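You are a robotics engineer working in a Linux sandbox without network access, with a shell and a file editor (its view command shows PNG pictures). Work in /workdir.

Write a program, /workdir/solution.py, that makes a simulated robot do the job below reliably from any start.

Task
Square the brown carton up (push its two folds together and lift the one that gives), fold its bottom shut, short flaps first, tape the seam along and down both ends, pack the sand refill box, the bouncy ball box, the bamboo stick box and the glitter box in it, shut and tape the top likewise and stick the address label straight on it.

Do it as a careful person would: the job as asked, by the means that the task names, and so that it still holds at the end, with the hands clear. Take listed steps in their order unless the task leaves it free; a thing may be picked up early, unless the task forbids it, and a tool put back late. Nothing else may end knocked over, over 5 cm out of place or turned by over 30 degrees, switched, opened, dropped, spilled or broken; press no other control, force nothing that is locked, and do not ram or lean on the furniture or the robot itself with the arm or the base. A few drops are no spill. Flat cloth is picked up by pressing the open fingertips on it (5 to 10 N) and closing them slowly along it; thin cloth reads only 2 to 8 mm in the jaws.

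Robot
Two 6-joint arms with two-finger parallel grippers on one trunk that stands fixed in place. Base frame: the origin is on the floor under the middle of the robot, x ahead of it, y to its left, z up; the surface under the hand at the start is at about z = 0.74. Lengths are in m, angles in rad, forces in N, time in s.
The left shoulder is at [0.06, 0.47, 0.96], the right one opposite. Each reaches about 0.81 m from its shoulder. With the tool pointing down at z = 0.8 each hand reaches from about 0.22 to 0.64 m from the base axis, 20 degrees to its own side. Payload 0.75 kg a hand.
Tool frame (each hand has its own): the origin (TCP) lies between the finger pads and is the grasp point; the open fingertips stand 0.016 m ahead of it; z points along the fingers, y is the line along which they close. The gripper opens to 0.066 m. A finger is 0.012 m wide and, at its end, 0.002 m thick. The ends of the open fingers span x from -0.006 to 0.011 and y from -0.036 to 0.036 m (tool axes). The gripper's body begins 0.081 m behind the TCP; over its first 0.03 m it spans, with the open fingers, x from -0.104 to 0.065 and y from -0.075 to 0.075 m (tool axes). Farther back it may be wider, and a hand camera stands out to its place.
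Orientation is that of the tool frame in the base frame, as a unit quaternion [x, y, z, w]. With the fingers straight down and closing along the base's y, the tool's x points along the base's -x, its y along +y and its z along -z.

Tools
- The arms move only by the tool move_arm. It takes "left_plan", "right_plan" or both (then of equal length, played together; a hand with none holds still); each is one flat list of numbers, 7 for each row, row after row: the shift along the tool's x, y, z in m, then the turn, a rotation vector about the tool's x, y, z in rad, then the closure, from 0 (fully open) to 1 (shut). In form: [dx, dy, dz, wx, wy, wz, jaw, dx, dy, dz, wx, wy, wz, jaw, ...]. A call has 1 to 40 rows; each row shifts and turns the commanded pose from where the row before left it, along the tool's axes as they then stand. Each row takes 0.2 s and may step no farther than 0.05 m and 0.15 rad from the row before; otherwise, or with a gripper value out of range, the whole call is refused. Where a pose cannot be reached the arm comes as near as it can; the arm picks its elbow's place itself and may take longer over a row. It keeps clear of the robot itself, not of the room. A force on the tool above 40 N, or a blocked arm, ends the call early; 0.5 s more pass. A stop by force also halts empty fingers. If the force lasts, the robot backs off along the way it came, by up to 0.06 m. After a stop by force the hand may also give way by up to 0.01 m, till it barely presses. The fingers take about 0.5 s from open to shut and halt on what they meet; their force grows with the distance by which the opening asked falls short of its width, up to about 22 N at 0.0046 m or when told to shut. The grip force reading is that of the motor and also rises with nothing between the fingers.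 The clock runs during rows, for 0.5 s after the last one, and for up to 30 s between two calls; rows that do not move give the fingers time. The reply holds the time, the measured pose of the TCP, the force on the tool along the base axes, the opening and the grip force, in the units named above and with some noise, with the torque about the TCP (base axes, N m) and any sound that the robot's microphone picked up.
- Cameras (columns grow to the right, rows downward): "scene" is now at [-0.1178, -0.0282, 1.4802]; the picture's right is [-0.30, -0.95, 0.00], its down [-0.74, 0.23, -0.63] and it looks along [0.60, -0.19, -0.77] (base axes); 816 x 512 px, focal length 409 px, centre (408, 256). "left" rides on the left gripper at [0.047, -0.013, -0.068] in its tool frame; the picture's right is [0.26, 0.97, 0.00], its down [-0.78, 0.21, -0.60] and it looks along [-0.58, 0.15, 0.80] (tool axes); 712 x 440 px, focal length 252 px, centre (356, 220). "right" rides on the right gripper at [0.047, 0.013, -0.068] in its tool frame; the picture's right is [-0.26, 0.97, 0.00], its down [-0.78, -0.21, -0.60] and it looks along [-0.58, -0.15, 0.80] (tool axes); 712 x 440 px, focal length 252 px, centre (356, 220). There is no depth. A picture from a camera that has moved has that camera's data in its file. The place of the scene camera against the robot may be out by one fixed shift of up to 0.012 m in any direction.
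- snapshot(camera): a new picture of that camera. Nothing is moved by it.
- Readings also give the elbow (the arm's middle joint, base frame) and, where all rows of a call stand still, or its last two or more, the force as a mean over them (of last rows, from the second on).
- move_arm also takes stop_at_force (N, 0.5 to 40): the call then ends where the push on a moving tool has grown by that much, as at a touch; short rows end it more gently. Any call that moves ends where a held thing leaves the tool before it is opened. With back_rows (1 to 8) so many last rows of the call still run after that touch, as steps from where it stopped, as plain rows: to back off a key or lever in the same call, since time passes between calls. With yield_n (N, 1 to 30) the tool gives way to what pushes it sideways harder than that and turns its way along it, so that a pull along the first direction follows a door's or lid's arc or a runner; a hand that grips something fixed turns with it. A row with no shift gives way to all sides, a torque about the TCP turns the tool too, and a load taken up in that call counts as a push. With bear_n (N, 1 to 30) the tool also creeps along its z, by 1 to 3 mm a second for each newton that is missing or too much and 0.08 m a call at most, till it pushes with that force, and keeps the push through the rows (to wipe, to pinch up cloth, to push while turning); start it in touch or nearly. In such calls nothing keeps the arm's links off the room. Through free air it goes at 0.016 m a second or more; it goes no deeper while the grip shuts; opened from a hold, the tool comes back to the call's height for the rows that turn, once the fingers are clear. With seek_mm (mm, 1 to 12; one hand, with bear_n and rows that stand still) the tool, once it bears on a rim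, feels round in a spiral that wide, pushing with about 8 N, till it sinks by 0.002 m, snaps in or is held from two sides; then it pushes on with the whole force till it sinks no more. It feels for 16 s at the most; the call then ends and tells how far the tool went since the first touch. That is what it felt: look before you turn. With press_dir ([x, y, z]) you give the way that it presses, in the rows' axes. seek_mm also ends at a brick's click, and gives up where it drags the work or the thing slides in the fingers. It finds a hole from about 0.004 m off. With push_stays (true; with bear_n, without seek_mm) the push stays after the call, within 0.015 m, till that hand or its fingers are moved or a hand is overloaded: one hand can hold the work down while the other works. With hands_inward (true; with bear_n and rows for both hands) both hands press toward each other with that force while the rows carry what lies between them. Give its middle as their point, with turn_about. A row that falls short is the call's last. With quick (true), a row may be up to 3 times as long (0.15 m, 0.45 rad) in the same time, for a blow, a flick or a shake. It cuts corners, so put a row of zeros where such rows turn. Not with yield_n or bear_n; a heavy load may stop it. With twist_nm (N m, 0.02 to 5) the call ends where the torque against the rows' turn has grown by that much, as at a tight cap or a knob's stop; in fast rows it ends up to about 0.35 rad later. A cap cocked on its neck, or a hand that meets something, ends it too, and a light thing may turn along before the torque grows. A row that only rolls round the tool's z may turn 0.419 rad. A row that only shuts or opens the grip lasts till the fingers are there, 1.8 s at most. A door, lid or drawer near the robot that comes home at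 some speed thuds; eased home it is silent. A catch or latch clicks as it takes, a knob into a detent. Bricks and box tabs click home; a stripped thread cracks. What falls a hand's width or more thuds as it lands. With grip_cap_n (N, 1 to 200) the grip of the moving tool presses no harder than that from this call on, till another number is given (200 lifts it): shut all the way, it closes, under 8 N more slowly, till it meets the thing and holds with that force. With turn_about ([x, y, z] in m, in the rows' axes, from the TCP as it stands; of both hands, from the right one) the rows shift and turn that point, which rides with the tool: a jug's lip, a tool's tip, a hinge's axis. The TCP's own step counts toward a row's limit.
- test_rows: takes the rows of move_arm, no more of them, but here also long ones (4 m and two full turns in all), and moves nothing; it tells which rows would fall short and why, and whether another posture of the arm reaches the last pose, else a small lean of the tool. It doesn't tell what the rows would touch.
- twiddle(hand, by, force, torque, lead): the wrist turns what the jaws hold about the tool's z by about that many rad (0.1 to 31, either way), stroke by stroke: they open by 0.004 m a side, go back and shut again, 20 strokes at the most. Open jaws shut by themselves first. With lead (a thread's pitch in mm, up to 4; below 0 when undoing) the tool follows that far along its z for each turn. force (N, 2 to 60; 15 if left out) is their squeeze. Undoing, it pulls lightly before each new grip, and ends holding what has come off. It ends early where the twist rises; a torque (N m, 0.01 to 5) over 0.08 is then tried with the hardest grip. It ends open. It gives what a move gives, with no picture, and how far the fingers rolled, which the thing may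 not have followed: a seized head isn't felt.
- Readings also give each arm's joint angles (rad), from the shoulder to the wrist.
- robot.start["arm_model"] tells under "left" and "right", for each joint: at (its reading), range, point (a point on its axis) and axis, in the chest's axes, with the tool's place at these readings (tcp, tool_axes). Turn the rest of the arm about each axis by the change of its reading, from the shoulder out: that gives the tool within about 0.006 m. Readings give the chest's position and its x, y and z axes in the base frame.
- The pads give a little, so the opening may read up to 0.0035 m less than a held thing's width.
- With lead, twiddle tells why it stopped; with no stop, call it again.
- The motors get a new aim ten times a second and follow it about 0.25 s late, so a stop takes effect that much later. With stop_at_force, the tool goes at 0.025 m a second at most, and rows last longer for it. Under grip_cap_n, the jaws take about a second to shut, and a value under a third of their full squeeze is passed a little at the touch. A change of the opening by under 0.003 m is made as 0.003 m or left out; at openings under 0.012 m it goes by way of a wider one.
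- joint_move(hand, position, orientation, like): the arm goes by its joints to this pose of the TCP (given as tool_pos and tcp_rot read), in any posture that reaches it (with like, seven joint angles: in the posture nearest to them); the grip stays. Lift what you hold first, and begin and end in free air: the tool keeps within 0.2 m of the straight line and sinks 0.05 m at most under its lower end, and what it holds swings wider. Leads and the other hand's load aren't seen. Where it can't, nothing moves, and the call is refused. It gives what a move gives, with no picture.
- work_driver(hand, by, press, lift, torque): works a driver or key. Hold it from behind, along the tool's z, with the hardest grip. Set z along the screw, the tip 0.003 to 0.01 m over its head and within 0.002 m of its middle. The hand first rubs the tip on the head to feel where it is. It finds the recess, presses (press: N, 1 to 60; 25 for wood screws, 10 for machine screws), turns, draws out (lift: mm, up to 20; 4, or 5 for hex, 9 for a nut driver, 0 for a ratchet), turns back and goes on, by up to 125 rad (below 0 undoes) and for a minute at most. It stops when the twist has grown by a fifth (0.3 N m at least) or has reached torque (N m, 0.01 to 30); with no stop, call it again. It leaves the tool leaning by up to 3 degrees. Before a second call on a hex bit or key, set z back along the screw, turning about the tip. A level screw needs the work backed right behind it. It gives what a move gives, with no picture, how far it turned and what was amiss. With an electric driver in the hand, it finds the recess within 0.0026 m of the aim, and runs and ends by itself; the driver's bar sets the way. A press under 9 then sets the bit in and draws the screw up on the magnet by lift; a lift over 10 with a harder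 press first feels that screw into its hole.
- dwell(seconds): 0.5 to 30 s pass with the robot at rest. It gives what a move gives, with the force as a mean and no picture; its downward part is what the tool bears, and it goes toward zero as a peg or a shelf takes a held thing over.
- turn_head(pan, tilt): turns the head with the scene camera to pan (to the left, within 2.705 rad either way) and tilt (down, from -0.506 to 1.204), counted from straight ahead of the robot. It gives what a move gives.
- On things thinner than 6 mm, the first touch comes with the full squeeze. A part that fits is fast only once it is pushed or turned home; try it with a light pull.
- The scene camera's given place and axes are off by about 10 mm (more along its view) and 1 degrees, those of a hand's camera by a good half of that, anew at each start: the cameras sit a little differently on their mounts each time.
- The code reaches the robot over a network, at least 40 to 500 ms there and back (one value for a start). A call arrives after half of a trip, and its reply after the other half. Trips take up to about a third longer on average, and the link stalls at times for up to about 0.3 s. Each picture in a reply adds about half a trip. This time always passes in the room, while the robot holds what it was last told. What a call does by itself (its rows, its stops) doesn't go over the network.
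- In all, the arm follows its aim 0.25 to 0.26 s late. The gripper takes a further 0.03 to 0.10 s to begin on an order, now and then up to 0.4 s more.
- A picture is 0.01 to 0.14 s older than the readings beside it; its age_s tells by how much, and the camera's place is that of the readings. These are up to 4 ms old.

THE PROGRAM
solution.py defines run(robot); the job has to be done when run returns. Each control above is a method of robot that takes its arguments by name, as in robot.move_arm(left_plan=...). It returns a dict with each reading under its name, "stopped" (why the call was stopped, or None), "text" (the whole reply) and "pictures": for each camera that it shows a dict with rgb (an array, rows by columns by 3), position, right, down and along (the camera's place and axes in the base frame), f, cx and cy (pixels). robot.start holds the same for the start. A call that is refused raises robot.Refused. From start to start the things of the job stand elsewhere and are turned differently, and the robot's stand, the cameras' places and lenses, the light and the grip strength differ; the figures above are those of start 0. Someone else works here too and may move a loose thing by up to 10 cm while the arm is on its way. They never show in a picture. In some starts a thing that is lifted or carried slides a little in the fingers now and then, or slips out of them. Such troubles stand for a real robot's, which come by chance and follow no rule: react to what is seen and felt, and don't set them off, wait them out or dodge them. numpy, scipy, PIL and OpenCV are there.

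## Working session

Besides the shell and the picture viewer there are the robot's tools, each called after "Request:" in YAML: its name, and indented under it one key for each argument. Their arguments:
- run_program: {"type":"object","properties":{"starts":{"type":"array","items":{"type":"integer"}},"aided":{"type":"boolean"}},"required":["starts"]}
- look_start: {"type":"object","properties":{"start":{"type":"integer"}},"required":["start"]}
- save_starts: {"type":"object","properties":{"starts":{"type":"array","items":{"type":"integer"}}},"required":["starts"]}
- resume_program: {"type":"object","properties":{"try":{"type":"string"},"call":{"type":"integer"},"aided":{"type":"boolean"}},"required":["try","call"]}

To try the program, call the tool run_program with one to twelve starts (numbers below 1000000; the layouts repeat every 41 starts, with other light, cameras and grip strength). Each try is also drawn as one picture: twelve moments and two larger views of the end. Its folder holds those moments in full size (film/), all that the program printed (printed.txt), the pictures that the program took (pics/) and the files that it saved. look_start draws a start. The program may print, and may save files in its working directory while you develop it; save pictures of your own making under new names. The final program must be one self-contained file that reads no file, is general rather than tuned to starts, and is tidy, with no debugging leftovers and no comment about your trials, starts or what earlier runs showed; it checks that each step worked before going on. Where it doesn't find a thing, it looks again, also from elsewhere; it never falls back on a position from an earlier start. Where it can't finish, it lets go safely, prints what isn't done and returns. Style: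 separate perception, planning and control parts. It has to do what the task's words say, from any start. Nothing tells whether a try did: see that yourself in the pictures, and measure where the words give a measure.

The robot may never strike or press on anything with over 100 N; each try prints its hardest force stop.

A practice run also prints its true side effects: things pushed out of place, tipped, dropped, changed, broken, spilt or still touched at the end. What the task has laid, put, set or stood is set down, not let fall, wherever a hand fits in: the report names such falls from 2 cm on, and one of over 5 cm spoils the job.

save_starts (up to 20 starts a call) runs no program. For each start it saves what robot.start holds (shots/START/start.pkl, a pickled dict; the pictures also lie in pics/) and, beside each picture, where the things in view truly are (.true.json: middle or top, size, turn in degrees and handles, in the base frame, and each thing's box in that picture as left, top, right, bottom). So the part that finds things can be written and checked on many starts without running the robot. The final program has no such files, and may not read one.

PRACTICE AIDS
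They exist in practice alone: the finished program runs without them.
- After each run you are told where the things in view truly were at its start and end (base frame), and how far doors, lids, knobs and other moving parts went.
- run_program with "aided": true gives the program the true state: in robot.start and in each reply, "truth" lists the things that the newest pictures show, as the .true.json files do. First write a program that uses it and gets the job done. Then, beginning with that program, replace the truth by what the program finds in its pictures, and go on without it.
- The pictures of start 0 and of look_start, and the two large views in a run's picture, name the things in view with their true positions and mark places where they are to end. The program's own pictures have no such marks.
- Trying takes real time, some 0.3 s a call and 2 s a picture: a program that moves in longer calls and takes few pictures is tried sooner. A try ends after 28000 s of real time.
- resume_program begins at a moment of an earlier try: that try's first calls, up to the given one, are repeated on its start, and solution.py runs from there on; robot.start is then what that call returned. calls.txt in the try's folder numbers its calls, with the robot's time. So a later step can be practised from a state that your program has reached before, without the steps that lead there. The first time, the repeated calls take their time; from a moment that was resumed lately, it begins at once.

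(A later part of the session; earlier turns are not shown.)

Request:
run_program:
  starts: [0,1,8,20,22,28]
  aided: true

```text
start 0: the program ran to its end; ended at 307 s after 165 calls; force stops 0; side effects: order sand is still touched; order sticks is still touched; order balls is still touched; order glitter is still touched; picture: runs/059_start0/film.png
truly, at the start (base frame, m): brown carton middle [0.472, -0.15, 0.742], turned -95.0 degrees; sand refill box middle [0.314, 0.079, 0.758], turned 177.0 degrees; brown carton inside top [0.428, -0.147, 0.813], turned -95.0 degrees; bouncy ball box middle [0.431, 0.139, 0.757], turned 160.0 degrees; bamboo stick box middle [0.293, -0.119, 0.755], turned 155.0 degrees; glitter box middle [0.464, 0.027, 0.756], turned -107.0 degrees; address label middle [0.57, 0.09, 0.815], turned -80.0 degrees; brown carton left bottom flap middle [0.392, -0.113, 0.748], turned to 0.0 degrees (shut 90.0, open 0.0); brown carton front bottom flap middle [0.386, -0.143, 0.742], turned to 0.0 degrees (shut 90.0, open 0.0); label feeder middle [0.596, 0.095, 0.777], turned -80.0 degrees; brown carton back bottom flap middle [0.374, -0.283, 0.751], turned to 0.0 degrees (shut 90.0, open 0.0); brown carton left wall middle [0.474, -0.12, 0.748], turned to 2.0 degrees (shut 90.0, open 0.0); brown carton back wall middle [0.46, -0.29, 0.751], turned to 178.0 degrees (shut 90.0, open 0.0); brown carton left top flap middle [0.557, -0.127, 0.748], turned to 0.0 degrees (shut 90.0, open 0.0); brown carton front top flap middle [0.558, -0.157, 0.742], turned to 0.0 degrees (shut 90.0, open 0.0); brown carton back top flap middle [0.546, -0.297, 0.751], turned to 0.0 degrees (shut 90.0, open 0.0)
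truly, at the end (base frame, m): brown carton middle [0.394, 0.049, 0.742], turned -87.0 degrees; sand refill box middle [-0.017, -0.056, 0.851], turned 91.0 degrees; brown carton inside top [0.349, 0.046, 0.813], turned -87.0 degrees; bouncy ball box middle [-0.016, 0.033, 0.85], turned -89.0 degrees; bamboo stick box middle [0.084, -0.056, 0.848], turned -89.0 degrees; glitter box middle [0.082, 0.035, 0.849], turned 90.0 degrees; address label middle [0.57, 0.09, 0.815], turned -80.0 degrees; brown carton left wall middle [0.391, 0.095, 0.789], turned to 38.6 degrees (shut 90.0, open 0.0); brown carton left top flap middle [0.473, 0.101, 0.79], turned to -1.4 degrees (shut 90.0, open 0.0); brown carton back wall middle [0.4, -0.06, 0.833], turned to 141.4 degrees (shut 90.0, open 0.0); brown carton right wall middle [0.403, -0.107, 0.786], turned to 38.6 degrees (shut 90.0, open 0.0); brown carton left bottom flap middle [0.309, 0.091, 0.789], turned to 0.0 degrees (shut 90.0, open 0.0); brown carton right bottom flap middle [0.321, -0.111, 0.786], turned to 1.1 degrees (shut 90.0, open 0.0); brown carton back bottom flap middle [0.314, -0.065, 0.833], turned to 0.0 degrees (shut 90.0, open 0.0); brown carton right top flap middle [0.485, -0.101, 0.786], turned to 0.8 degrees (shut 90.0, open 0.0); brown carton front top flap middle [0.48, 0.054, 0.742], turned to 0.1 degrees (shut 90.0, open 0.0)
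truly, parts that move: brown carton left bottom flap turns from 90 (shut) to 0 (open) degrees: 0 at the start, 0 to 0 on the way, 0 at the end; brown carton front bottom flap turns from 90 (shut) to 0 (open) degrees: 0 at the start, 0 to 0.1 on the way, 0.1 at the end; brown carton back bottom flap turns from 90 (shut) to 0 (open) degrees: 0 at the start, 0 to 0 on the way, 0 at the end; brown carton left wall turns from 90 (shut) to 0 (open) degrees: 2 at the start, 2 to 75 on the way, 38.6 at the end; brown carton back wall turns from 90 (shut) to 0 (open) degrees: 178 at the start, 105 to 178 on the way, 141.4 at the end; brown carton left top flap turns from 90 (shut) to 0 (open) degrees: 0 at the start, -1.4 to 6.4 on the way, -1.4 at the end; brown carton front top flap turns from 90 (shut) to 0 (open) degrees: 0 at the start, 0 to 0.3 on the way, 0.1 at the end; brown carton back top flap turns from 90 (shut) to 0 (open) degrees: 0 at the start, 0 to 0 on the way, 0 at the end

start 1: the program ran to its end; ended at 357 s after 191 calls; force stops 5, the hardest at 45 N; side effects: order sand is still touched; order sticks is still touched; order balls is still touched; order glitter is still touched; picture: runs/059_start1/film.png
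truly, at the start (base frame, m): brown carton middle [0.392, -0.042, 0.742], turned 16.0 degrees; sand refill box middle [0.378, 0.294, 0.758], turned -153.0 degrees; brown carton inside top [0.405, -0.085, 0.813], turned 16.0 degrees; bouncy ball box middle [0.498, 0.274, 0.757], turned 30.0 degrees; bamboo stick box middle [0.333, 0.202, 0.755], turned -85.0 degrees; glitter box middle [0.5, 0.183, 0.756], turned -91.0 degrees; address label middle [0.611, 0.226, 0.815], turned -83.0 degrees; brown carton left wall middle [0.363, -0.051, 0.748], turned to 2.0 degrees (shut 90.0, open 0.0); brown carton left bottom flap middle [0.386, -0.13, 0.748], turned to 0.0 degrees (shut 90.0, open 0.0); brown carton left top flap middle [0.341, 0.029, 0.748], turned to 0.0 degrees (shut 90.0, open 0.0); brown carton front bottom flap middle [0.416, -0.125, 0.742], turned to 0.0 degrees (shut 90.0, open 0.0); brown carton front top flap middle [0.369, 0.041, 0.742], turned to 0.0 degrees (shut 90.0, open 0.0); brown carton back wall middle [0.527, -0.004, 0.751], turned to 178.0 degrees (shut 90.0, open 0.0); brown carton back bottom flap middle [0.551, -0.087, 0.751], turned to 0.0 degrees (shut 90.0, open 0.0); brown carton back top flap middle [0.503, 0.079, 0.751], turned to 0.0 degrees (shut 90.0, open 0.0); label feeder middle [0.637, 0.229, 0.777], turned -83.0 degrees
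truly, at the end (base frame, m): brown carton middle [0.417, 0.134, 0.742], turned -98.0 degrees; sand refill box middle [-0.02, -0.052, 0.851], turned 90.0 degrees; brown carton inside top [0.373, 0.14, 0.813], turned -98.0 degrees; bouncy ball box middle [-0.018, 0.037, 0.85], turned 90.0 degrees; bamboo stick box middle [0.079, -0.052, 0.848], turned -90.0 degrees; glitter box middle [0.083, 0.037, 0.849], turned 90.0 degrees; address label middle [0.611, 0.226, 0.815], turned -83.0 degrees; brown carton left wall middle [0.423, 0.179, 0.788], turned to 37.8 degrees (shut 90.0, open 0.0); brown carton left bottom flap middle [0.342, 0.191, 0.788], turned to 0.0 degrees (shut 90.0, open 0.0); brown carton back wall middle [0.401, 0.024, 0.831], turned to 142.2 degrees (shut 90.0, open 0.0); brown carton right wall middle [0.394, -0.021, 0.785], turned to 37.8 degrees (shut 90.0, open 0.0); brown carton left top flap middle [0.505, 0.167, 0.788], turned to 0.0 degrees (shut 90.0, open 0.0); brown carton back bottom flap middle [0.315, 0.037, 0.831], turned to 0.1 degrees (shut 90.0, open 0.0); brown carton right bottom flap middle [0.313, -0.009, 0.786], turned to 1.1 degrees (shut 90.0, open 0.0); brown carton back top flap middle [0.486, 0.012, 0.831], turned to 0.1 degrees (shut 90.0, open 0.0); brown carton right top flap middle [0.476, -0.033, 0.785], turned to 1.1 degrees (shut 90.0, open 0.0)
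truly, parts that move: brown carton left wall turns from 90 (shut) to 0 (open) degrees: 2 at the start, 2 to 75.5 on the way, 37.8 at the end; brown carton left bottom flap turns from 90 (shut) to 0 (open) degrees: 0 at the start, 0 to 0 on the way, 0 at the end; brown carton left top flap turns from 90 (shut) to 0 (open) degrees: 0 at the start, 0 to 0.1 on the way, 0 at the end; brown carton front bottom flap turns from 90 (shut) to 0 (open) degrees: 0 at the start, 0 to 0.6 on the way, 0.5 at the end; brown carton front top flap turns from 90 (shut) to 0 (open) degrees: 0 at the start, 0 to 0.2 on the way, 0.1 at the end; brown carton back wall turns from 90 (shut) to 0 (open) degrees: 178 at the start, 104.5 to 178 on the way, 142.2 at the end; brown carton back bottom flap turns from 90 (shut) to 0 (open) degrees: 0 at the start, 0 to 0.2 on the way, 0.1 at the end; brown carton back top flap turns from 90 (shut) to 0 (open) degrees: 0 at the start, 0 to 0.1 on the way, 0.1 at the end

start 8: the program ran to its end; ended at 306 s after 174 calls; force stops 3, the hardest at 43 N; side effects: order carton left is still touched; order sand is still touched; order sticks is still touched; order balls is still touched; order glitter is still touched; picture: runs/059_start8/film.png
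truly, at the start (base frame, m): brown carton middle [0.318, -0.297, 0.742], turned -97.0 degrees; sand refill box middle [0.298, 0.033, 0.758], turned -78.0 degrees; brown carton inside top [0.273, -0.291, 0.813], turned -97.0 degrees; bouncy ball box middle [0.427, -0.006, 0.757], turned -13.0 degrees; bamboo stick box middle [0.33, -0.124, 0.755], turned 115.0 degrees; glitter box middle [0.431, -0.127, 0.756], turned -60.0 degrees; address label middle [0.532, -0.019, 0.815], turned -89.0 degrees; brown carton back top flap middle [0.385, -0.447, 0.751], turned to 0.0 degrees (shut 90.0, open 0.0); brown carton back wall middle [0.3, -0.436, 0.751], turned to 178.0 degrees (shut 90.0, open 0.0); brown carton front top flap middle [0.403, -0.308, 0.742], turned to 0.0 degrees (shut 90.0, open 0.0); brown carton left top flap middle [0.403, -0.278, 0.748], turned to 0.0 degrees (shut 90.0, open 0.0); brown carton left wall middle [0.322, -0.267, 0.748], turned to 2.0 degrees (shut 90.0, open 0.0); brown carton back bottom flap middle [0.214, -0.425, 0.751], turned to 0.0 degrees (shut 90.0, open 0.0); brown carton front bottom flap middle [0.232, -0.286, 0.742], turned to 0.0 degrees (shut 90.0, open 0.0); brown carton left bottom flap middle [0.24, -0.256, 0.748], turned to 0.0 degrees (shut 90.0, open 0.0); label feeder middle [0.558, -0.018, 0.777], turned -89.0 degrees
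truly, at the end (base frame, m): brown carton middle [0.366, 0.094, 0.746], turned -94.0 degrees; sand refill box middle [-0.017, -0.054, 0.851], turned -90.0 degrees; brown carton inside top [0.321, 0.114, 0.815], turned -94.0 degrees; bouncy ball box middle [0.08, 0.032, 0.85], turned 89.0 degrees; bamboo stick box middle [0.083, -0.06, 0.848], turned 88.0 degrees; glitter box middle [-0.017, 0.034, 0.849], turned -90.0 degrees; address label middle [0.532, -0.019, 0.815], turned -89.0 degrees; brown carton left wall middle [0.369, 0.134, 0.764], turned to 19.3 degrees (shut 90.0, open 0.0); brown carton left bottom flap middle [0.286, 0.14, 0.762], turned to 0.0 degrees (shut 90.0, open 0.0); brown carton left top flap middle [0.451, 0.129, 0.766], turned to -1.2 degrees (shut 90.0, open 0.0); brown carton front bottom flap middle [0.28, 0.1, 0.744], turned to 0.4 degrees (shut 90.0, open 0.0); brown carton front top flap middle [0.452, 0.089, 0.748], turned to 0.1 degrees (shut 90.0, open 0.0); brown carton right wall middle [0.355, -0.062, 0.806], turned to 19.3 degrees (shut 90.0, open 0.0); brown carton right top flap middle [0.437, -0.067, 0.808], turned to 0.6 degrees (shut 90.0, open 0.0); brown carton back wall middle [0.357, -0.022, 0.825], turned to 160.7 degrees (shut 90.0, open 0.0); brown carton right bottom flap middle [0.273, -0.057, 0.805], turned to 0.8 degrees (shut 90.0, open 0.0)
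truly, parts that move: brown carton back top flap turns from 90 (shut) to 0 (open) degrees: 0 at the start, 0 to 0 on the way, 0 at the end; brown carton back wall turns from 90 (shut) to 0 (open) degrees: 178 at the start, 104.2 to 178 on the way, 160.7 at the end; brown carton front top flap turns from 90 (shut) to 0 (open) degrees: 0 at the start, 0 to 1.4 on the way, 0.1 at the end; brown carton left top flap turns from 90 (shut) to 0 (open) degrees: 0 at the start, -1.3 to 0 on the way, -1.2 at the end; brown carton left wall turns from 90 (shut) to 0 (open) degrees: 2 at the start, 2 to 75.9 on the way, 19.3 at the end; brown carton back bottom flap turns from 90 (shut) to 0 (open) degrees: 0 at the start, 0 to 0 on the way, 0 at the end; brown carton front bottom flap turns from 90 (shut) to 0 (open) degrees: 0 at the start, 0 to 0.4 on the way, 0.4 at the end; brown carton left bottom flap turns from 90 (shut) to 0 (open) degrees: 0 at the start, 0 to 0 on the way, 0 at the end

start 20: the program ran to its end; ended at 9 s after 9 calls; force stops 0; side effects: none; picture: runs/059_start20/film.png
truly, at the start (base frame, m): brown carton middle [0.376, -0.074, 0.742], turned -87.0 degrees; sand refill box middle [0.634, -0.065, 0.758], turned -53.0 degrees; brown carton inside top [0.331, -0.077, 0.813], turned -87.0 degrees; bouncy ball box middle [0.342, 0.167, 0.757], turned -75.0 degrees; bamboo stick box middle [0.352, 0.07, 0.755], turned -87.0 degrees; glitter box middle [0.473, 0.121, 0.756], turned -63.0 degrees; address label middle [0.6, 0.137, 0.815], turned -89.0 degrees; brown carton back bottom flap middle [0.297, -0.219, 0.751], turned to 0.0 degrees (shut 90.0, open 0.0); brown carton back wall middle [0.383, -0.214, 0.751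], turned to 178.0 degrees (shut 90.0, open 0.0); brown carton front bottom flap middle [0.29, -0.079, 0.742], turned to 0.0 degrees (shut 90.0, open 0.0); brown carton left bottom flap middle [0.292, -0.048, 0.748], turned to 0.0 degrees (shut 90.0, open 0.0); brown carton left wall middle [0.374, -0.044, 0.748], turned to 2.0 degrees (shut 90.0, open 0.0); brown carton back top flap middle [0.469, -0.21, 0.751], turned to 0.0 degrees (shut 90.0, open 0.0); brown carton front top flap middle [0.462, -0.07, 0.742], turned to 0.0 degrees (shut 90.0, open 0.0); brown carton left top flap middle [0.457, -0.04, 0.748], turned to 0.0 degrees (shut 90.0, open 0.0); label feeder middle [0.626, 0.137, 0.777], turned -89.0 degrees
truly, at the end (base frame, m): brown carton middle [0.376, -0.074, 0.742], turned -87.0 degrees; sand refill box middle [0.634, -0.065, 0.758], turned -53.0 degrees; brown carton inside top [0.331, -0.077, 0.813], turned -87.0 degrees; bouncy ball box middle [0.342, 0.167, 0.757], turned -75.0 degrees; bamboo stick box middle [0.352, 0.07, 0.755], turned -87.0 degrees; glitter box middle [0.473, 0.121, 0.756], turned -63.0 degrees; address label middle [0.6, 0.137, 0.815], turned -89.0 degrees; red tape gun middle [0.516, -0.447, 0.769], turned 17.0 degrees; brown carton back bottom flap middle [0.297, -0.219, 0.751], turned to 0.0 degrees (shut 90.0, open 0.0); brown carton back wall middle [0.383, -0.214, 0.751], turned to 178.0 degrees (shut 90.0, open 0.0); brown carton back top flap middle [0.469, -0.21, 0.751], turned to 0.0 degrees (shut 90.0, open 0.0); yellow face cloth middle [0.511, -0.725, 0.755], its own corners [[0.469, -0.723, 0.742], [0.468, -0.834, 0.745], [0.561, -0.834, 0.743], [0.6, -0.689, 0.743]], 47% lying open
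truly, parts that move: brown carton back bottom flap turns from 90 (shut) to 0 (open) degrees: 0 at the start, 0 to 0 on the way, 0 at the end; brown carton back wall turns from 90 (shut) to 0 (open) degrees: 178 at the start, 178 to 178 on the way, 178 at the end; brown carton front bottom flap turns from 90 (shut) to 0 (open) degrees: 0 at the start, 0 to 0 on the way, 0 at the end; brown carton left bottom flap turns from 90 (shut) to 0 (open) degrees: 0 at the start, 0 to 0 on the way, 0 at the end; brown carton left wall turns from 90 (shut) to 0 (open) degrees: 2 at the start, 2 to 2 on the way, 2 at the end; brown carton back top flap turns from 90 (shut) to 0 (open) degrees: 0 at the start, 0 to 0 on the way, 0 at the end; brown carton front top flap turns from 90 (shut) to 0 (open) degrees: 0 at the start, 0 to 0 on the way, 0 at the end; brown carton left top flap turns from 90 (shut) to 0 (open) degrees: 0 at the start, 0 to 0 on the way, 0 at the end

start 22: the program ran to its end; ended at 334 s after 171 calls; force stops 0; side effects: order sand is still touched; order sticks is still touched; order balls is still touched; order glitter is still touched; order carton right is still touched; picture: runs/059_start22/film.png
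truly, at the start (base frame, m): brown carton middle [0.378, -0.146, 0.742], turned -97.0 degrees; sand refill box middle [0.311, 0.119, 0.758], turned 158.0 degrees; brown carton inside top [0.334, -0.141, 0.813], turned -97.0 degrees; bouncy ball box middle [0.417, 0.136, 0.757], turned -129.0 degrees; bamboo stick box middle [0.311, 0.026, 0.755], turned 85.0 degrees; glitter box middle [0.41, 0.037, 0.756], turned -89.0 degrees; address label middle [0.53, 0.062, 0.815], turned -91.0 degrees; brown carton left wall middle [0.382, -0.116, 0.748], turned to 2.0 degrees (shut 90.0, open 0.0); brown carton back wall middle [0.362, -0.285, 0.751], turned to 178.0 degrees (shut 90.0, open 0.0); brown carton left top flap middle [0.464, -0.125, 0.748], turned to 0.0 degrees (shut 90.0, open 0.0); brown carton front top flap middle [0.464, -0.156, 0.742], turned to 0.0 degrees (shut 90.0, open 0.0); brown carton left bottom flap middle [0.3, -0.106, 0.748], turned to 0.0 degrees (shut 90.0, open 0.0); brown carton front bottom flap middle [0.293, -0.136, 0.742], turned to 0.0 degrees (shut 90.0, open 0.0); brown carton back top flap middle [0.448, -0.295, 0.751], turned to 0.0 degrees (shut 90.0, open 0.0); brown carton back bottom flap middle [0.276, -0.275, 0.751], turned to 0.0 degrees (shut 90.0, open 0.0); carton leaflet middle [0.699, -0.233, 0.873], turned -91.0 degrees
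truly, at the end (base frame, m): brown carton middle [0.389, -0.083, 0.766], turned -97.0 degrees; sand refill box middle [-0.012, -0.058, 0.851], turned 91.0 degrees; brown carton inside top [0.346, -0.06, 0.836], turned -97.0 degrees; bouncy ball box middle [-0.015, 0.031, 0.85], turned -89.0 degrees; bamboo stick box middle [0.089, -0.059, 0.848], turned -89.0 degrees; glitter box middle [0.081, 0.033, 0.849], turned 91.0 degrees; address label middle [0.531, 0.063, 0.815], turned -91.0 degrees; brown carton right wall middle [0.374, -0.206, 0.857], turned to 54.6 degrees (shut 90.0, open 0.0); brown carton left wall middle [0.397, -0.009, 0.81], turned to 54.6 degrees (shut 90.0, open 0.0); brown carton right top flap middle [0.456, -0.214, 0.857], turned to 1.3 degrees (shut 90.0, open 0.0); brown carton right bottom flap middle [0.293, -0.195, 0.857], turned to 1.3 degrees (shut 90.0, open 0.0); brown carton left bottom flap middle [0.315, 0.0, 0.809], turned to 0.0 degrees (shut 90.0, open 0.0); brown carton back wall middle [0.383, -0.132, 0.9], turned to 125.4 degrees (shut 90.0, open 0.0); brown carton left top flap middle [0.479, -0.02, 0.809], turned to 1.4 degrees (shut 90.0, open 0.0); brown carton back top flap middle [0.469, -0.142, 0.9], turned to 0.0 degrees (shut 90.0, open 0.0); brown carton back bottom flap middle [0.297, -0.122, 0.9], turned to 0.0 degrees (shut 90.0, open 0.0)
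truly, parts that move: brown carton left wall turns from 90 (shut) to 0 (open) degrees: 2 at the start, 2 to 75.3 on the way, 54.6 at the end; brown carton back wall turns from 90 (shut) to 0 (open) degrees: 178 at the start, 104.7 to 178 on the way, 125.4 at the end; brown carton left top flap turns from 90 (shut) to 0 (open) degrees: 0 at the start, 0 to 6.7 on the way, 1.4 at the end; brown carton front top flap turns from 90 (shut) to 0 (open) degrees: 0 at the start, -1.7 to 0.1 on the way, -1.7 at the end; brown carton left bottom flap turns from 90 (shut) to 0 (open) degrees: 0 at the start, 0 to 0 on the way, 0 at the end; brown carton front bottom flap turns from 90 (shut) to 0 (open) degrees: 0 at the start, 0 to 0.5 on the way, 0.4 at the end; brown carton back top flap turns from 90 (shut) to 0 (open) degrees: 0 at the start, 0 to 0 on the way, 0 at the end; brown carton back bottom flap turns from 90 (shut) to 0 (open) degrees: 0 at the start, 0 to 0 on the way, 0 at the end

start 28: the program ran to its end; ended at 303 s after 166 calls; force stops 0; side effects: order sand is still touched; order sticks is still touched; order balls is still touched; order glitter is still touched; picture: runs/059_start28/film.png
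truly, at the start (base frame, m): brown carton middle [0.42, -0.283, 0.742], turned -68.0 degrees; sand refill box middle [0.347, 0.019, 0.758], turned -87.0 degrees; brown carton inside top [0.378, -0.3, 0.813], turned -68.0 degrees; bouncy ball box middle [0.458, 0.044, 0.757], turned 83.0 degrees; bamboo stick box middle [0.334, -0.09, 0.755], turned -77.0 degrees; glitter box middle [0.441, -0.065, 0.756], turned -76.0 degrees; address label middle [0.582, -0.028, 0.815], turned -83.0 degrees; brown carton front bottom flap middle [0.34, -0.315, 0.742], turned to 0.0 degrees (shut 90.0, open 0.0); brown carton left bottom flap middle [0.332, -0.286, 0.748], turned to 0.0 degrees (shut 90.0, open 0.0); brown carton back bottom flap middle [0.392, -0.445, 0.751], turned to 0.0 degrees (shut 90.0, open 0.0); brown carton left wall middle [0.409, -0.255, 0.748], turned to 2.0 degrees (shut 90.0, open 0.0); brown carton back wall middle [0.472, -0.413, 0.751], turned to 178.0 degrees (shut 90.0, open 0.0); brown carton left top flap middle [0.485, -0.224, 0.748], turned to 0.0 degrees (shut 90.0, open 0.0); brown carton front top flap middle [0.5, -0.251, 0.742], turned to 0.0 degrees (shut 90.0, open 0.0); brown carton back top flap middle [0.552, -0.381, 0.751], turned to 0.0 degrees (shut 90.0, open 0.0); label feeder middle [0.608, -0.025, 0.777], turned -83.0 degrees
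truly, at the end (base frame, m): brown carton middle [0.393, 0.009, 0.751], turned -88.0 degrees; sand refill box middle [-0.019, 0.031, 0.851], turned 90.0 degrees; bouncy ball box middle [-0.017, -0.058, 0.85], turned -90.0 degrees; bamboo stick box middle [0.084, -0.055, 0.848], turned -91.0 degrees; glitter box middle [0.088, 0.032, 0.849], turned -90.0 degrees; address label middle [0.582, -0.028, 0.815], turned -83.0 degrees; brown carton right wall middle [0.399, -0.122, 0.826], turned to 59.3 degrees (shut 90.0, open 0.0); brown carton left wall middle [0.39, 0.081, 0.808], turned to 59.3 degrees (shut 90.0, open 0.0); brown carton right top flap middle [0.481, -0.118, 0.826], turned to 1.2 degrees (shut 90.0, open 0.0); brown carton right bottom flap middle [0.316, -0.124, 0.826], turned to 1.2 degrees (shut 90.0, open 0.0); brown carton left top flap middle [0.473, 0.084, 0.808], turned to 0.0 degrees (shut 90.0, open 0.0); brown carton left bottom flap middle [0.308, 0.077, 0.808], turned to 0.0 degrees (shut 90.0, open 0.0); brown carton back wall middle [0.396, -0.05, 0.882], turned to 120.7 degrees (shut 90.0, open 0.0); brown carton back top flap middle [0.482, -0.046, 0.882], turned to 0.0 degrees (shut 90.0, open 0.0); brown carton back bottom flap middle [0.309, -0.053, 0.882], turned to 0.0 degrees (shut 90.0, open 0.0); brown carton front top flap middle [0.48, 0.012, 0.751], turned to 0.1 degrees (shut 90.0, open 0.0)
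truly, parts that move: brown carton front bottom flap turns from 90 (shut) to 0 (open) degrees: 0 at the start, 0 to 0.5 on the way, 0.5 at the end; brown carton left bottom flap turns from 90 (shut) to 0 (open) degrees: 0 at the start, 0 to 0 on the way, 0 at the end; brown carton back bottom flap turns from 90 (shut) to 0 (open) degrees: 0 at the start, 0 to 0 on the way, 0 at the end; brown carton left wall turns from 90 (shut) to 0 (open) degrees: 2 at the start, 2 to 75.1 on the way, 59.3 at the end; brown carton back wall turns from 90 (shut) to 0 (open) degrees: 178 at the start, 104.9 to 178 on the way, 120.7 at the end; brown carton left top flap turns from 90 (shut) to 0 (open) degrees: 0 at the start, 0 to 0 on the way, 0 at the end; brown carton front top flap turns from 90 (shut) to 0 (open) degrees: 0 at the start, 0 to 0.1 on the way, 0.1 at the end; brown carton back top flap turns from 90 (shut) to 0 (open) degrees: 0 at the start, 0 to 0 on the way, 0 at the end
```

```bash
cd /workdir; for d in runs/059_*; do echo "=== $d"; grep -c . $d/log.txt; grep -E '^##|!!|BAD|STOP' $d/log.txt | tail -4 | cut -c1-250; done
```

```text
=== runs/059_start0
21
## 0 look round: t0 call 0 pics 0 real 0
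## 1 make room: t64 call 30 pics 14 real 79
## 2 square the carton up: t154 call 93 pics 22 real 200
!! TROUBLE t306 square the carton up the carton does not come square ['square_up:1949']
=== runs/059_start1
30
   t217.7 STOP stopped in row 4 (right hand): the force on the tool passed its limit at 45 N (the readings are from after the
   t249.8 STOP stopped in row 30 (right hand): the force on the tool passed its limit at 40 N (the readings are from after th
   t287.8 STOP stopped in row 29 (right hand): the force on the tool passed its limit at 40 N (the readings are from after th
!! TROUBLE t356 square the carton up the carton does not come square ['square_up:1949']
=== runs/059_start20
2
## 0 look round: t0 call 0 pics 0 real 0
!! TROUBLE t9 look round the carton and the gun and the label and the sand refill box and the bouncy ball box and the bamboo stick box and the glitter box cannot be found ['look_round:1749', 'survey:2389', 'survey:824']
=== runs/059_start22
23
## 2 square the carton up: t166 call 91 pics 22 real 221
t280 slr 1.0s sup0.32 carton at[389 -111 835] yaw86 up-0.00 th54 fl[0 0 1 0] err [11 -6 -27]-2.9 th27 [0 0 -1 0] BAD
t333 slr 0.8s sup0.38 carton at[386 -107 833] yaw83 up-0.00 th55 fl[0 0 1 0] err [11 -7 -24]-2.0 th26 [0 0 -1 0] BAD
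!! TROUBLE t333 square the carton up the carton does not come square ['square_up:1949']
=== runs/059_start28
21
## 1 make room: t57 call 30 pics 14 real 77
## 2 square the carton up: t146 call 94 pics 22 real 200
t303 slr 0.9s sup0.36 carton at[395 -20 817] yaw92 up-0.00 th59 fl[0 0 1 0] err [11 16 -10]3.6 th1 [0 0 -1 0] BAD
!! TROUBLE t303 square the carton up the carton does not come square ['square_up:1949']
=== runs/059_start8
26
   t175.7 STOP stopped in row 4 (right hand): the force on the tool passed its limit at 43 N (the readings are from after the
   t239.2 STOP stopped in row 29 (right hand): the force on the tool passed its limit at 40 N (the readings are from after th
   t271.9 STOP stopped in row 30 (right hand): the force on the tool passed its limit at 40 N (the readings are from after th
!! TROUBLE t306 square the carton up the carton does not come square ['square_up:1949']
```

```bash
cd /workdir && ls && wc -l src/*.py && ls runs | tail -15
```

```text
an1.py
an10.py
an11.py
an12.py
an13.py
an14.py
an15.py
an2.py
an3.py
an4.py
an5.py
an6.py
an7.py
an8.py
an9.py
arms.pkl
bx.sh
c1.py
cam.py
data.py
last.py
lay.py
lg.sh
mall.sh
mk.sh
mock.py
mont.py
old
p1.py
p2.py
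p3.py
p4.py
p5.py
p6.py
pics
q1.py
q2.py
q3.py
q4.py
q5.py
rp.py
runs
shots
solution.py
src
src_before_bend
start0
stiff.pkl
t1.py
t2.py
t3.py
t4.py
t5.py
tp.py
v
   249 src/ctl.py
   213 src/dev.py
    20 src/head.py
   554 src/job.py
   167 src/kin.py
   131 src/plan.py
   562 src/see.py
   436 src/ways.py
   133 src/world.py
  2465 total
055_start12
056_start0
056_start1
056_start14
056_start22
056_start28
056_start8
057_start8
058_start8
059_start0
059_start1
059_start20
059_start22
059_start28
059_start8
```

```bash
cd /workdir && cat src/head.py src/kin.py src/world.py
```

```text
"""Erects, tapes, packs, shuts and labels a carton with two arms.

Parts: geometry and kinematics, a model of the things, perception, planning, control, and the job itself.
Lengths are in m, forces in N; angles are in rad, except those of flaps, leans and the gun's pitch (degrees).
"""
from contextlib import suppress
from functools import partial
from itertools import product

import cv2
import numpy as np
from scipy.ndimage import map_coordinates
from scipy.optimize import least_squares
from scipy.spatial.transform import Rotation


class Trouble(Exception):
    """A step cannot be done as planned."""


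# ---------------------------------------------------------------- geometry

EX, EY, EZ = np.eye(3)
rad, deg = np.radians, np.degrees


def vec(*v):
    return np.array(v, float)


def unit(v):
    v = np.asarray(v, float)
    return v / np.linalg.norm(v)


def turn(w):
    """Rotation matrix of a rotation vector."""
    return cv2.Rodrigues(np.asarray(w, float))[0]


def turn_of(R):
    """Rotation vector of a rotation matrix."""
    axis = 0.5 * vec(R[2, 1] - R[1, 2], R[0, 2] - R[2, 0], R[1, 0] - R[0, 1])
    sine, cosine = np.linalg.norm(axis), (np.trace(R) - 1) / 2
    if cosine < -0.99:
        return Rotation.from_matrix(R).as_rotvec()
    return axis * np.arctan2(sine, cosine) / max(sine, 1e-12)


def rot_x(a):
    c, s = np.cos(a), np.sin(a)
    return np.array([[1, 0, 0], [0, c, -s], [0, s, c]])


def rot_y(a):
    c, s = np.cos(a), np.sin(a)
    return np.array([[c, 0, s], [0, 1, 0], [-s, 0, c]])


def rot_z(a):
    c, s = np.cos(a), np.sin(a)
    return np.array([[c, -s, 0], [s, c, 0], [0, 0, 1]])


def wrap(a, period=2 * np.pi):
    return (a + period / 2) % period - period / 2


def pose(p=(0, 0, 0), R=None):
    T = np.eye(4)
    T[:3, 3] = p
    if R is not None:
        T[:3, :3] = R
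    return T


def inv(T):
    return pose(-T[:3, :3].T @ T[:3, 3], T[:3, :3].T)


def apply(T, points):
    return np.asarray(points, float) @ T[:3, :3].T + T[:3, 3]


def shifted(T, d):
    return pose(T[:3, 3] + d, T[:3, :3])


def level(x, y, z, yaw):
    return pose((x, y, z), rot_z(yaw))


def yaw_of(T):
    return np.arctan2(T[1, 0], T[0, 0])


def cross(a, b):
    return vec(a[1] * b[2] - a[2] * b[1], a[2] * b[0] - a[0] * b[2], a[0] * b[1] - a[1] * b[0])


def axes(z, y):
    """Tool axes with the fingers along z, closing as nearly as possible along y."""
    z = unit(z)
    y = unit(np.asarray(y, float) - z * np.dot(y, z))
    return np.column_stack([cross(y, z), y, z])


def blend(A, B, s):
    R = A[:3, :3] @ turn(s * turn_of(A[:3, :3].T @ B[:3, :3]))
    return pose(A[:3, 3] + s * (B[:3, 3] - A[:3, 3]), R)


def gap(A, B):
    """Distance and angle between two poses."""
    c = (np.trace(A[:3, :3].T @ B[:3, :3]) - 1) / 2
    return np.linalg.norm(B[:3, 3] - A[:3, 3]), np.arccos(np.clip(c, -1, 1))


def steps(A, B, shift=0.03, angle=0.12):
    """Poses on the straight way from A to B, A left out."""
    d, a = gap(A, B)
    n = int(max(1, np.ceil(d / shift), np.ceil(a / angle)))
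    return [blend(A, B, (i + 1) / n) for i in range(n)]


def through(poses, shift=0.03, angle=0.12):
    """Poses on the straight ways from each pose to the next, the first left out."""
    return [T for A, B in zip(poses, poses[1:]) for T in steps(A, B, shift, angle)]


# -------------------------------------------------------------- kinematics

HANDS = ("left", "right")
SIDE = {"left": 1, "right": -1}
JAW_SPAN, TIP = 0.066, 0.016
SHOULDER = {"left": vec(0.06, 0.47, 0.96), "right": vec(0.06, -0.47, 0.96)}
JOINT_SIGN = {"left": vec(-1, 1, 1, -1, 1, -1), "right": np.ones(6)}
JOINT_LOW = vec(-3.05, -1.81, 0.04, -3.05, -1.83, -3.05)
JOINT_HIGH = vec(3.05, 1.22, 3.10, 3.05, 2.19, 3.05)
UPPER_ARM, FOREARM, HAND = vec(0.05955, 0, 0.3), 0.3, 0.1997
FLANGE = np.array([[0.0, 0, 1], [0, 1, 0], [-1, 0, 0]])


def joints_of(reading, hand):
    return np.delete(np.array(reading[hand + "_joint angles"], float), 2) * JOINT_SIGN[hand]


def chain(hand, q):
    """Tool pose, elbow, wrist and the six joint axes for joint angles q."""
    R1 = rot_z(q[0])
    R2 = R1 @ rot_y(q[1])
    elbow = SHOULDER[hand] + R2 @ UPPER_ARM
    R3 = R2 @ rot_y(q[2] - np.pi / 2)
    wrist = elbow + FOREARM * R3[:, 0]
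    R4 = R3 @ rot_x(q[3])
    R5 = R4 @ rot_y(q[4])
    T = pose(wrist + HAND * R5[:, 0], R5 @ rot_x(q[5]) @ FLANGE)
    return T, elbow, wrist, np.array([EZ, R1[:, 1], R1[:, 1], R3[:, 0], R4[:, 1], R5[:, 0]])


def forward(hand, q):
    return chain(hand, q)[0]


def postures(hand, T, margin=0.03):
    """All elbow-up joint solutions for a tool pose that keep within the joints' ranges."""
    w = T[:3, 3] - HAND * T[:3, 2] - SHOULDER[hand]
    upper, r, d = np.linalg.norm(UPPER_ARM), np.hypot(w[0], w[1]), np.linalg.norm(w)
    if not 0.1 < d < upper + FOREARM - 0.002:
        return []
    lean = np.arctan2(UPPER_ARM[0], UPPER_ARM[2])
    at_shoulder = np.arccos((upper ** 2 + d ** 2 - FOREARM ** 2) / (2 * upper * d))
    at_elbow = np.arccos((upper ** 2 + FOREARM ** 2 - d ** 2) / (2 * upper * FOREARM))
    arm = [np.arctan2(w[1], w[0]), np.arctan2(r, w[2]) - at_shoulder - lean, np.pi - at_elbow + lean]
    M = (rot_z(arm[0]) @ rot_y(arm[1] + arm[2] - np.pi / 2)).T @ T[:3, :3] @ FLANGE.T
    found = []
    for s in (1, -1):
        q = vec(*arm, np.arctan2(s * M[1, 0], -s * M[2, 0]), s * np.arccos(np.clip(M[0, 0], -1, 1)),
                np.arctan2(s * M[0, 1], s * M[0, 2]))
        if np.all(q > JOINT_LOW + margin) and np.all(q < JOINT_HIGH - margin):
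            found.append(q)
    return found


def inverse(hand, T, near, margin=0.03):
    """The joint solution nearest to `near`, or None."""
    return min(postures(hand, T, margin), key=lambda q: np.abs(q - near).sum(), default=None)


# ------------------------------------------------------- model of the things

TABLE, STAND = 0.74, 0.833
BOARD, FLAP = 0.0035, 0.07
LONG, WIDE, HIGH = 0.1, 0.07, 0.0505  # half the carton's inner sizes
ON_FLAPS, ON_BOTTOM = TABLE + HIGH + FLAP, TABLE + HIGH + BOARD / 2  # height of the standing carton's middle
SHORT_FLAPS, LONG_FLAPS = [0, 2], [1, 3]
SAND, BALL, BAMBOO, GLITTER = "sand refill box", "bouncy ball box", "bamboo stick box", "glitter box"
BOX_SIZES = {SAND: (0.08, 0.05, 0.036), BALL: (0.08, 0.05, 0.034), BAMBOO: (0.074, 0.044, 0.03),
             GLITTER: (0.07, 0.046, 0.032)}
LABEL_HALF, LABEL_Z = vec(0.057, 0.038, 0), 0.815
ROLLER, ROLLER_RADIUS = vec(0.235, -0.0335, 0), 0.012  # in the gun's frame, whose origin is the handle's middle
GUN_Z = 0.769
GUN_GRIP = pose((0.05, 0, 0.003), axes((np.sin(rad(40)), 0, -np.cos(rad(40))), -EY))
GUN_BALLS = np.array([[-0.045, 0, 0, 0.02], [0.0, 0, 0, 0.02], [0.05, 0, 0, 0.02], [0.12, 0.02, 0, 0.04],
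                      [0.15, 0.03, 0, 0.04], [0.18, -0.015, 0, 0.035], [0.225, -0.025, 0, 0.028]])
CORNERS = np.array(list(product((-1, 1), repeat=3)), float)


def block(frame, low, high):
    """A box-shaped obstacle between two corners in a frame: the way into its own frame, and its half sizes."""
    low, high = np.array(low, float), np.array(high, float)
    packed = inv(frame @ pose((low + high) / 2))
    packed[3, :3] = (high - low) / 2
    return packed


class Box:
    """A box that lies on a face; x runs along its length and z points up."""

    def __init__(self, frame, size):
        self.frame, self.size = frame, np.array(size, float)

    def corners(self):
        return apply(self.frame, CORNERS * self.size / 2)

    def block(self):
        return block(self.frame, -self.size / 2, self.size / 2)


class Carton:
    """The carton. Its frame lies in the tube's middle, x along the long walls and z toward the near or upper end.

    `skew` is the angle between the long walls and the end walls. `flaps` holds how far the flaps of the +x, +y, -x
    and -y wall are folded inward, first at the +z end and then at the other.
    """

    LYING = np.column_stack([EY, -EZ, -EX])

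    def __init__(self, frame, skew=np.pi / 2, flaps=None):
        self.frame, self.skew = frame, skew
        self.flaps = np.zeros((2, 4)) if flaps is None else np.array(flaps, float)

    @staticmethod
    def lying_on(ground, skew):
        """The carton on its long wall, whose middle is at `ground`; y there points to the lower fold."""
        return Carton(ground @ pose((0, -WIDE * np.cos(skew), BOARD + WIDE * np.sin(skew)), Carton.LYING), skew)

    def lies(self):
        return self.frame[2, 2] < 0.5

    def ground(self):
        return self.frame @ inv(Carton.lying_on(np.eye(4), self.skew).frame)

    def rim(self):
        return self.frame @ pose(HIGH * EZ)

    def with_flaps(self, short=None, long=None):
        """The same carton with the flaps at its +z end at other angles."""
        flaps = self.flaps.copy()
        for first, angle in enumerate((short, long)):
            if angle is not None:
                flaps[0, first::2] = angle
        return Carton(self.frame, self.skew, flaps)

    def panels(self):
        """The eight corners of each wall and flap."""
        slant, found = vec(np.cos(self.skew), np.sin(self.skew), 0), []
        walls = [(LONG * EX, WIDE * slant, cross(slant, EZ), HIGH - BOARD), (WIDE * slant, LONG * EX, EY, HIGH)]
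        for k, sign in enumerate((1, 1, -1, -1)):
            middle, along, out, hinge = walls[k % 2]
            middle, out = sign * (middle + out * BOARD / 2), sign * out
            found.append(middle + CORNERS @ np.array([along, out * BOARD / 2, hinge * EZ]))
            for end, angle in zip((EZ, -EZ), rad(self.flaps[:, k])):
                reach, face = end * np.cos(angle) - out * np.sin(angle), out * np.cos(angle) + end * np.sin(angle)
                spans = np.array([along - 0.002 * unit(along), face * BOARD / 2, reach * FLAP / 2])
                found.append(middle + hinge * end + reach * FLAP / 2 + CORNERS @ spans)
        return apply(self.frame, np.array(found))

    def block(self):
        corners = apply(inv(self.frame), self.panels().reshape(-1, 3))
        return block(self.frame, corners.min(axis=0), corners.max(axis=0))


class Room:
    """What is known of the things' places."""

    def __init__(self):
        self.carton, self.boxes, self.gun, self.feeder = None, {}, None, None
        self.table_front, self.table_left, self.leaflet_front = 0.26, 0.24, 0.62

    def furniture(self):
        base = np.eye(4)
        return [block(base, (-0.2, -0.7, 0), (0.187, 0.7, STAND)), block(base, (-0.3, -0.04, 0), (-0.115, 0.04, 1.6)),
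                *(block(pose(p), (-0.08, -0.08, -0.2), (0.08, 0.08, 0.01)) for p in SHOULDER.values()),
                block(pose((self.leaflet_front, 0, TABLE), rot_y(0.2)), (0, -0.6, 0), (0.4, 0.15, 0.4))]

    def feeder_blocks(self):
        if self.feeder is None:
            return []
        return [block(self.feeder, (-0.034, -0.06, -0.08), (0.086, 0.06, 0.002)),
                block(self.feeder, (-0.058, -0.039, -0.002), (0, 0.039, 0.002))]

    def gun_blocks(self):
        if self.gun is None:
            return []
        return [block(self.gun, (-0.065, -0.018, -0.03), (0.085, 0.018, 0.016)),
                block(self.gun, (0.085, -0.03, -0.03), (0.187, 0.073, 0.03)),
                block(self.gun, (0.187, -0.047, -0.03), (0.248, 0.005, 0.03))]

    def blocks(self, *without):
        """All obstacles but the named ones ("table", "carton", "gun", "feeder" or a box)."""
        parts = {name: [box.block()] for name, box in self.boxes.items()}
        parts["table"] = [block(np.eye(4), (0.18, -1, 0), (1.2, 0.5, TABLE))]
        parts["gun"], parts["feeder"] = self.gun_blocks(), self.feeder_blocks()
        parts["carton"] = [] if self.carton is None else [self.carton.block()]
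        return np.array(self.furniture() + [b for name, part in parts.items() if name not in without for b in part])

    def inside_table(self, points):
        """How far the points keep from the table's near and left edge."""
        return min(points[:, 0].min() - self.table_front, self.table_left - points[:, 1].max())
```

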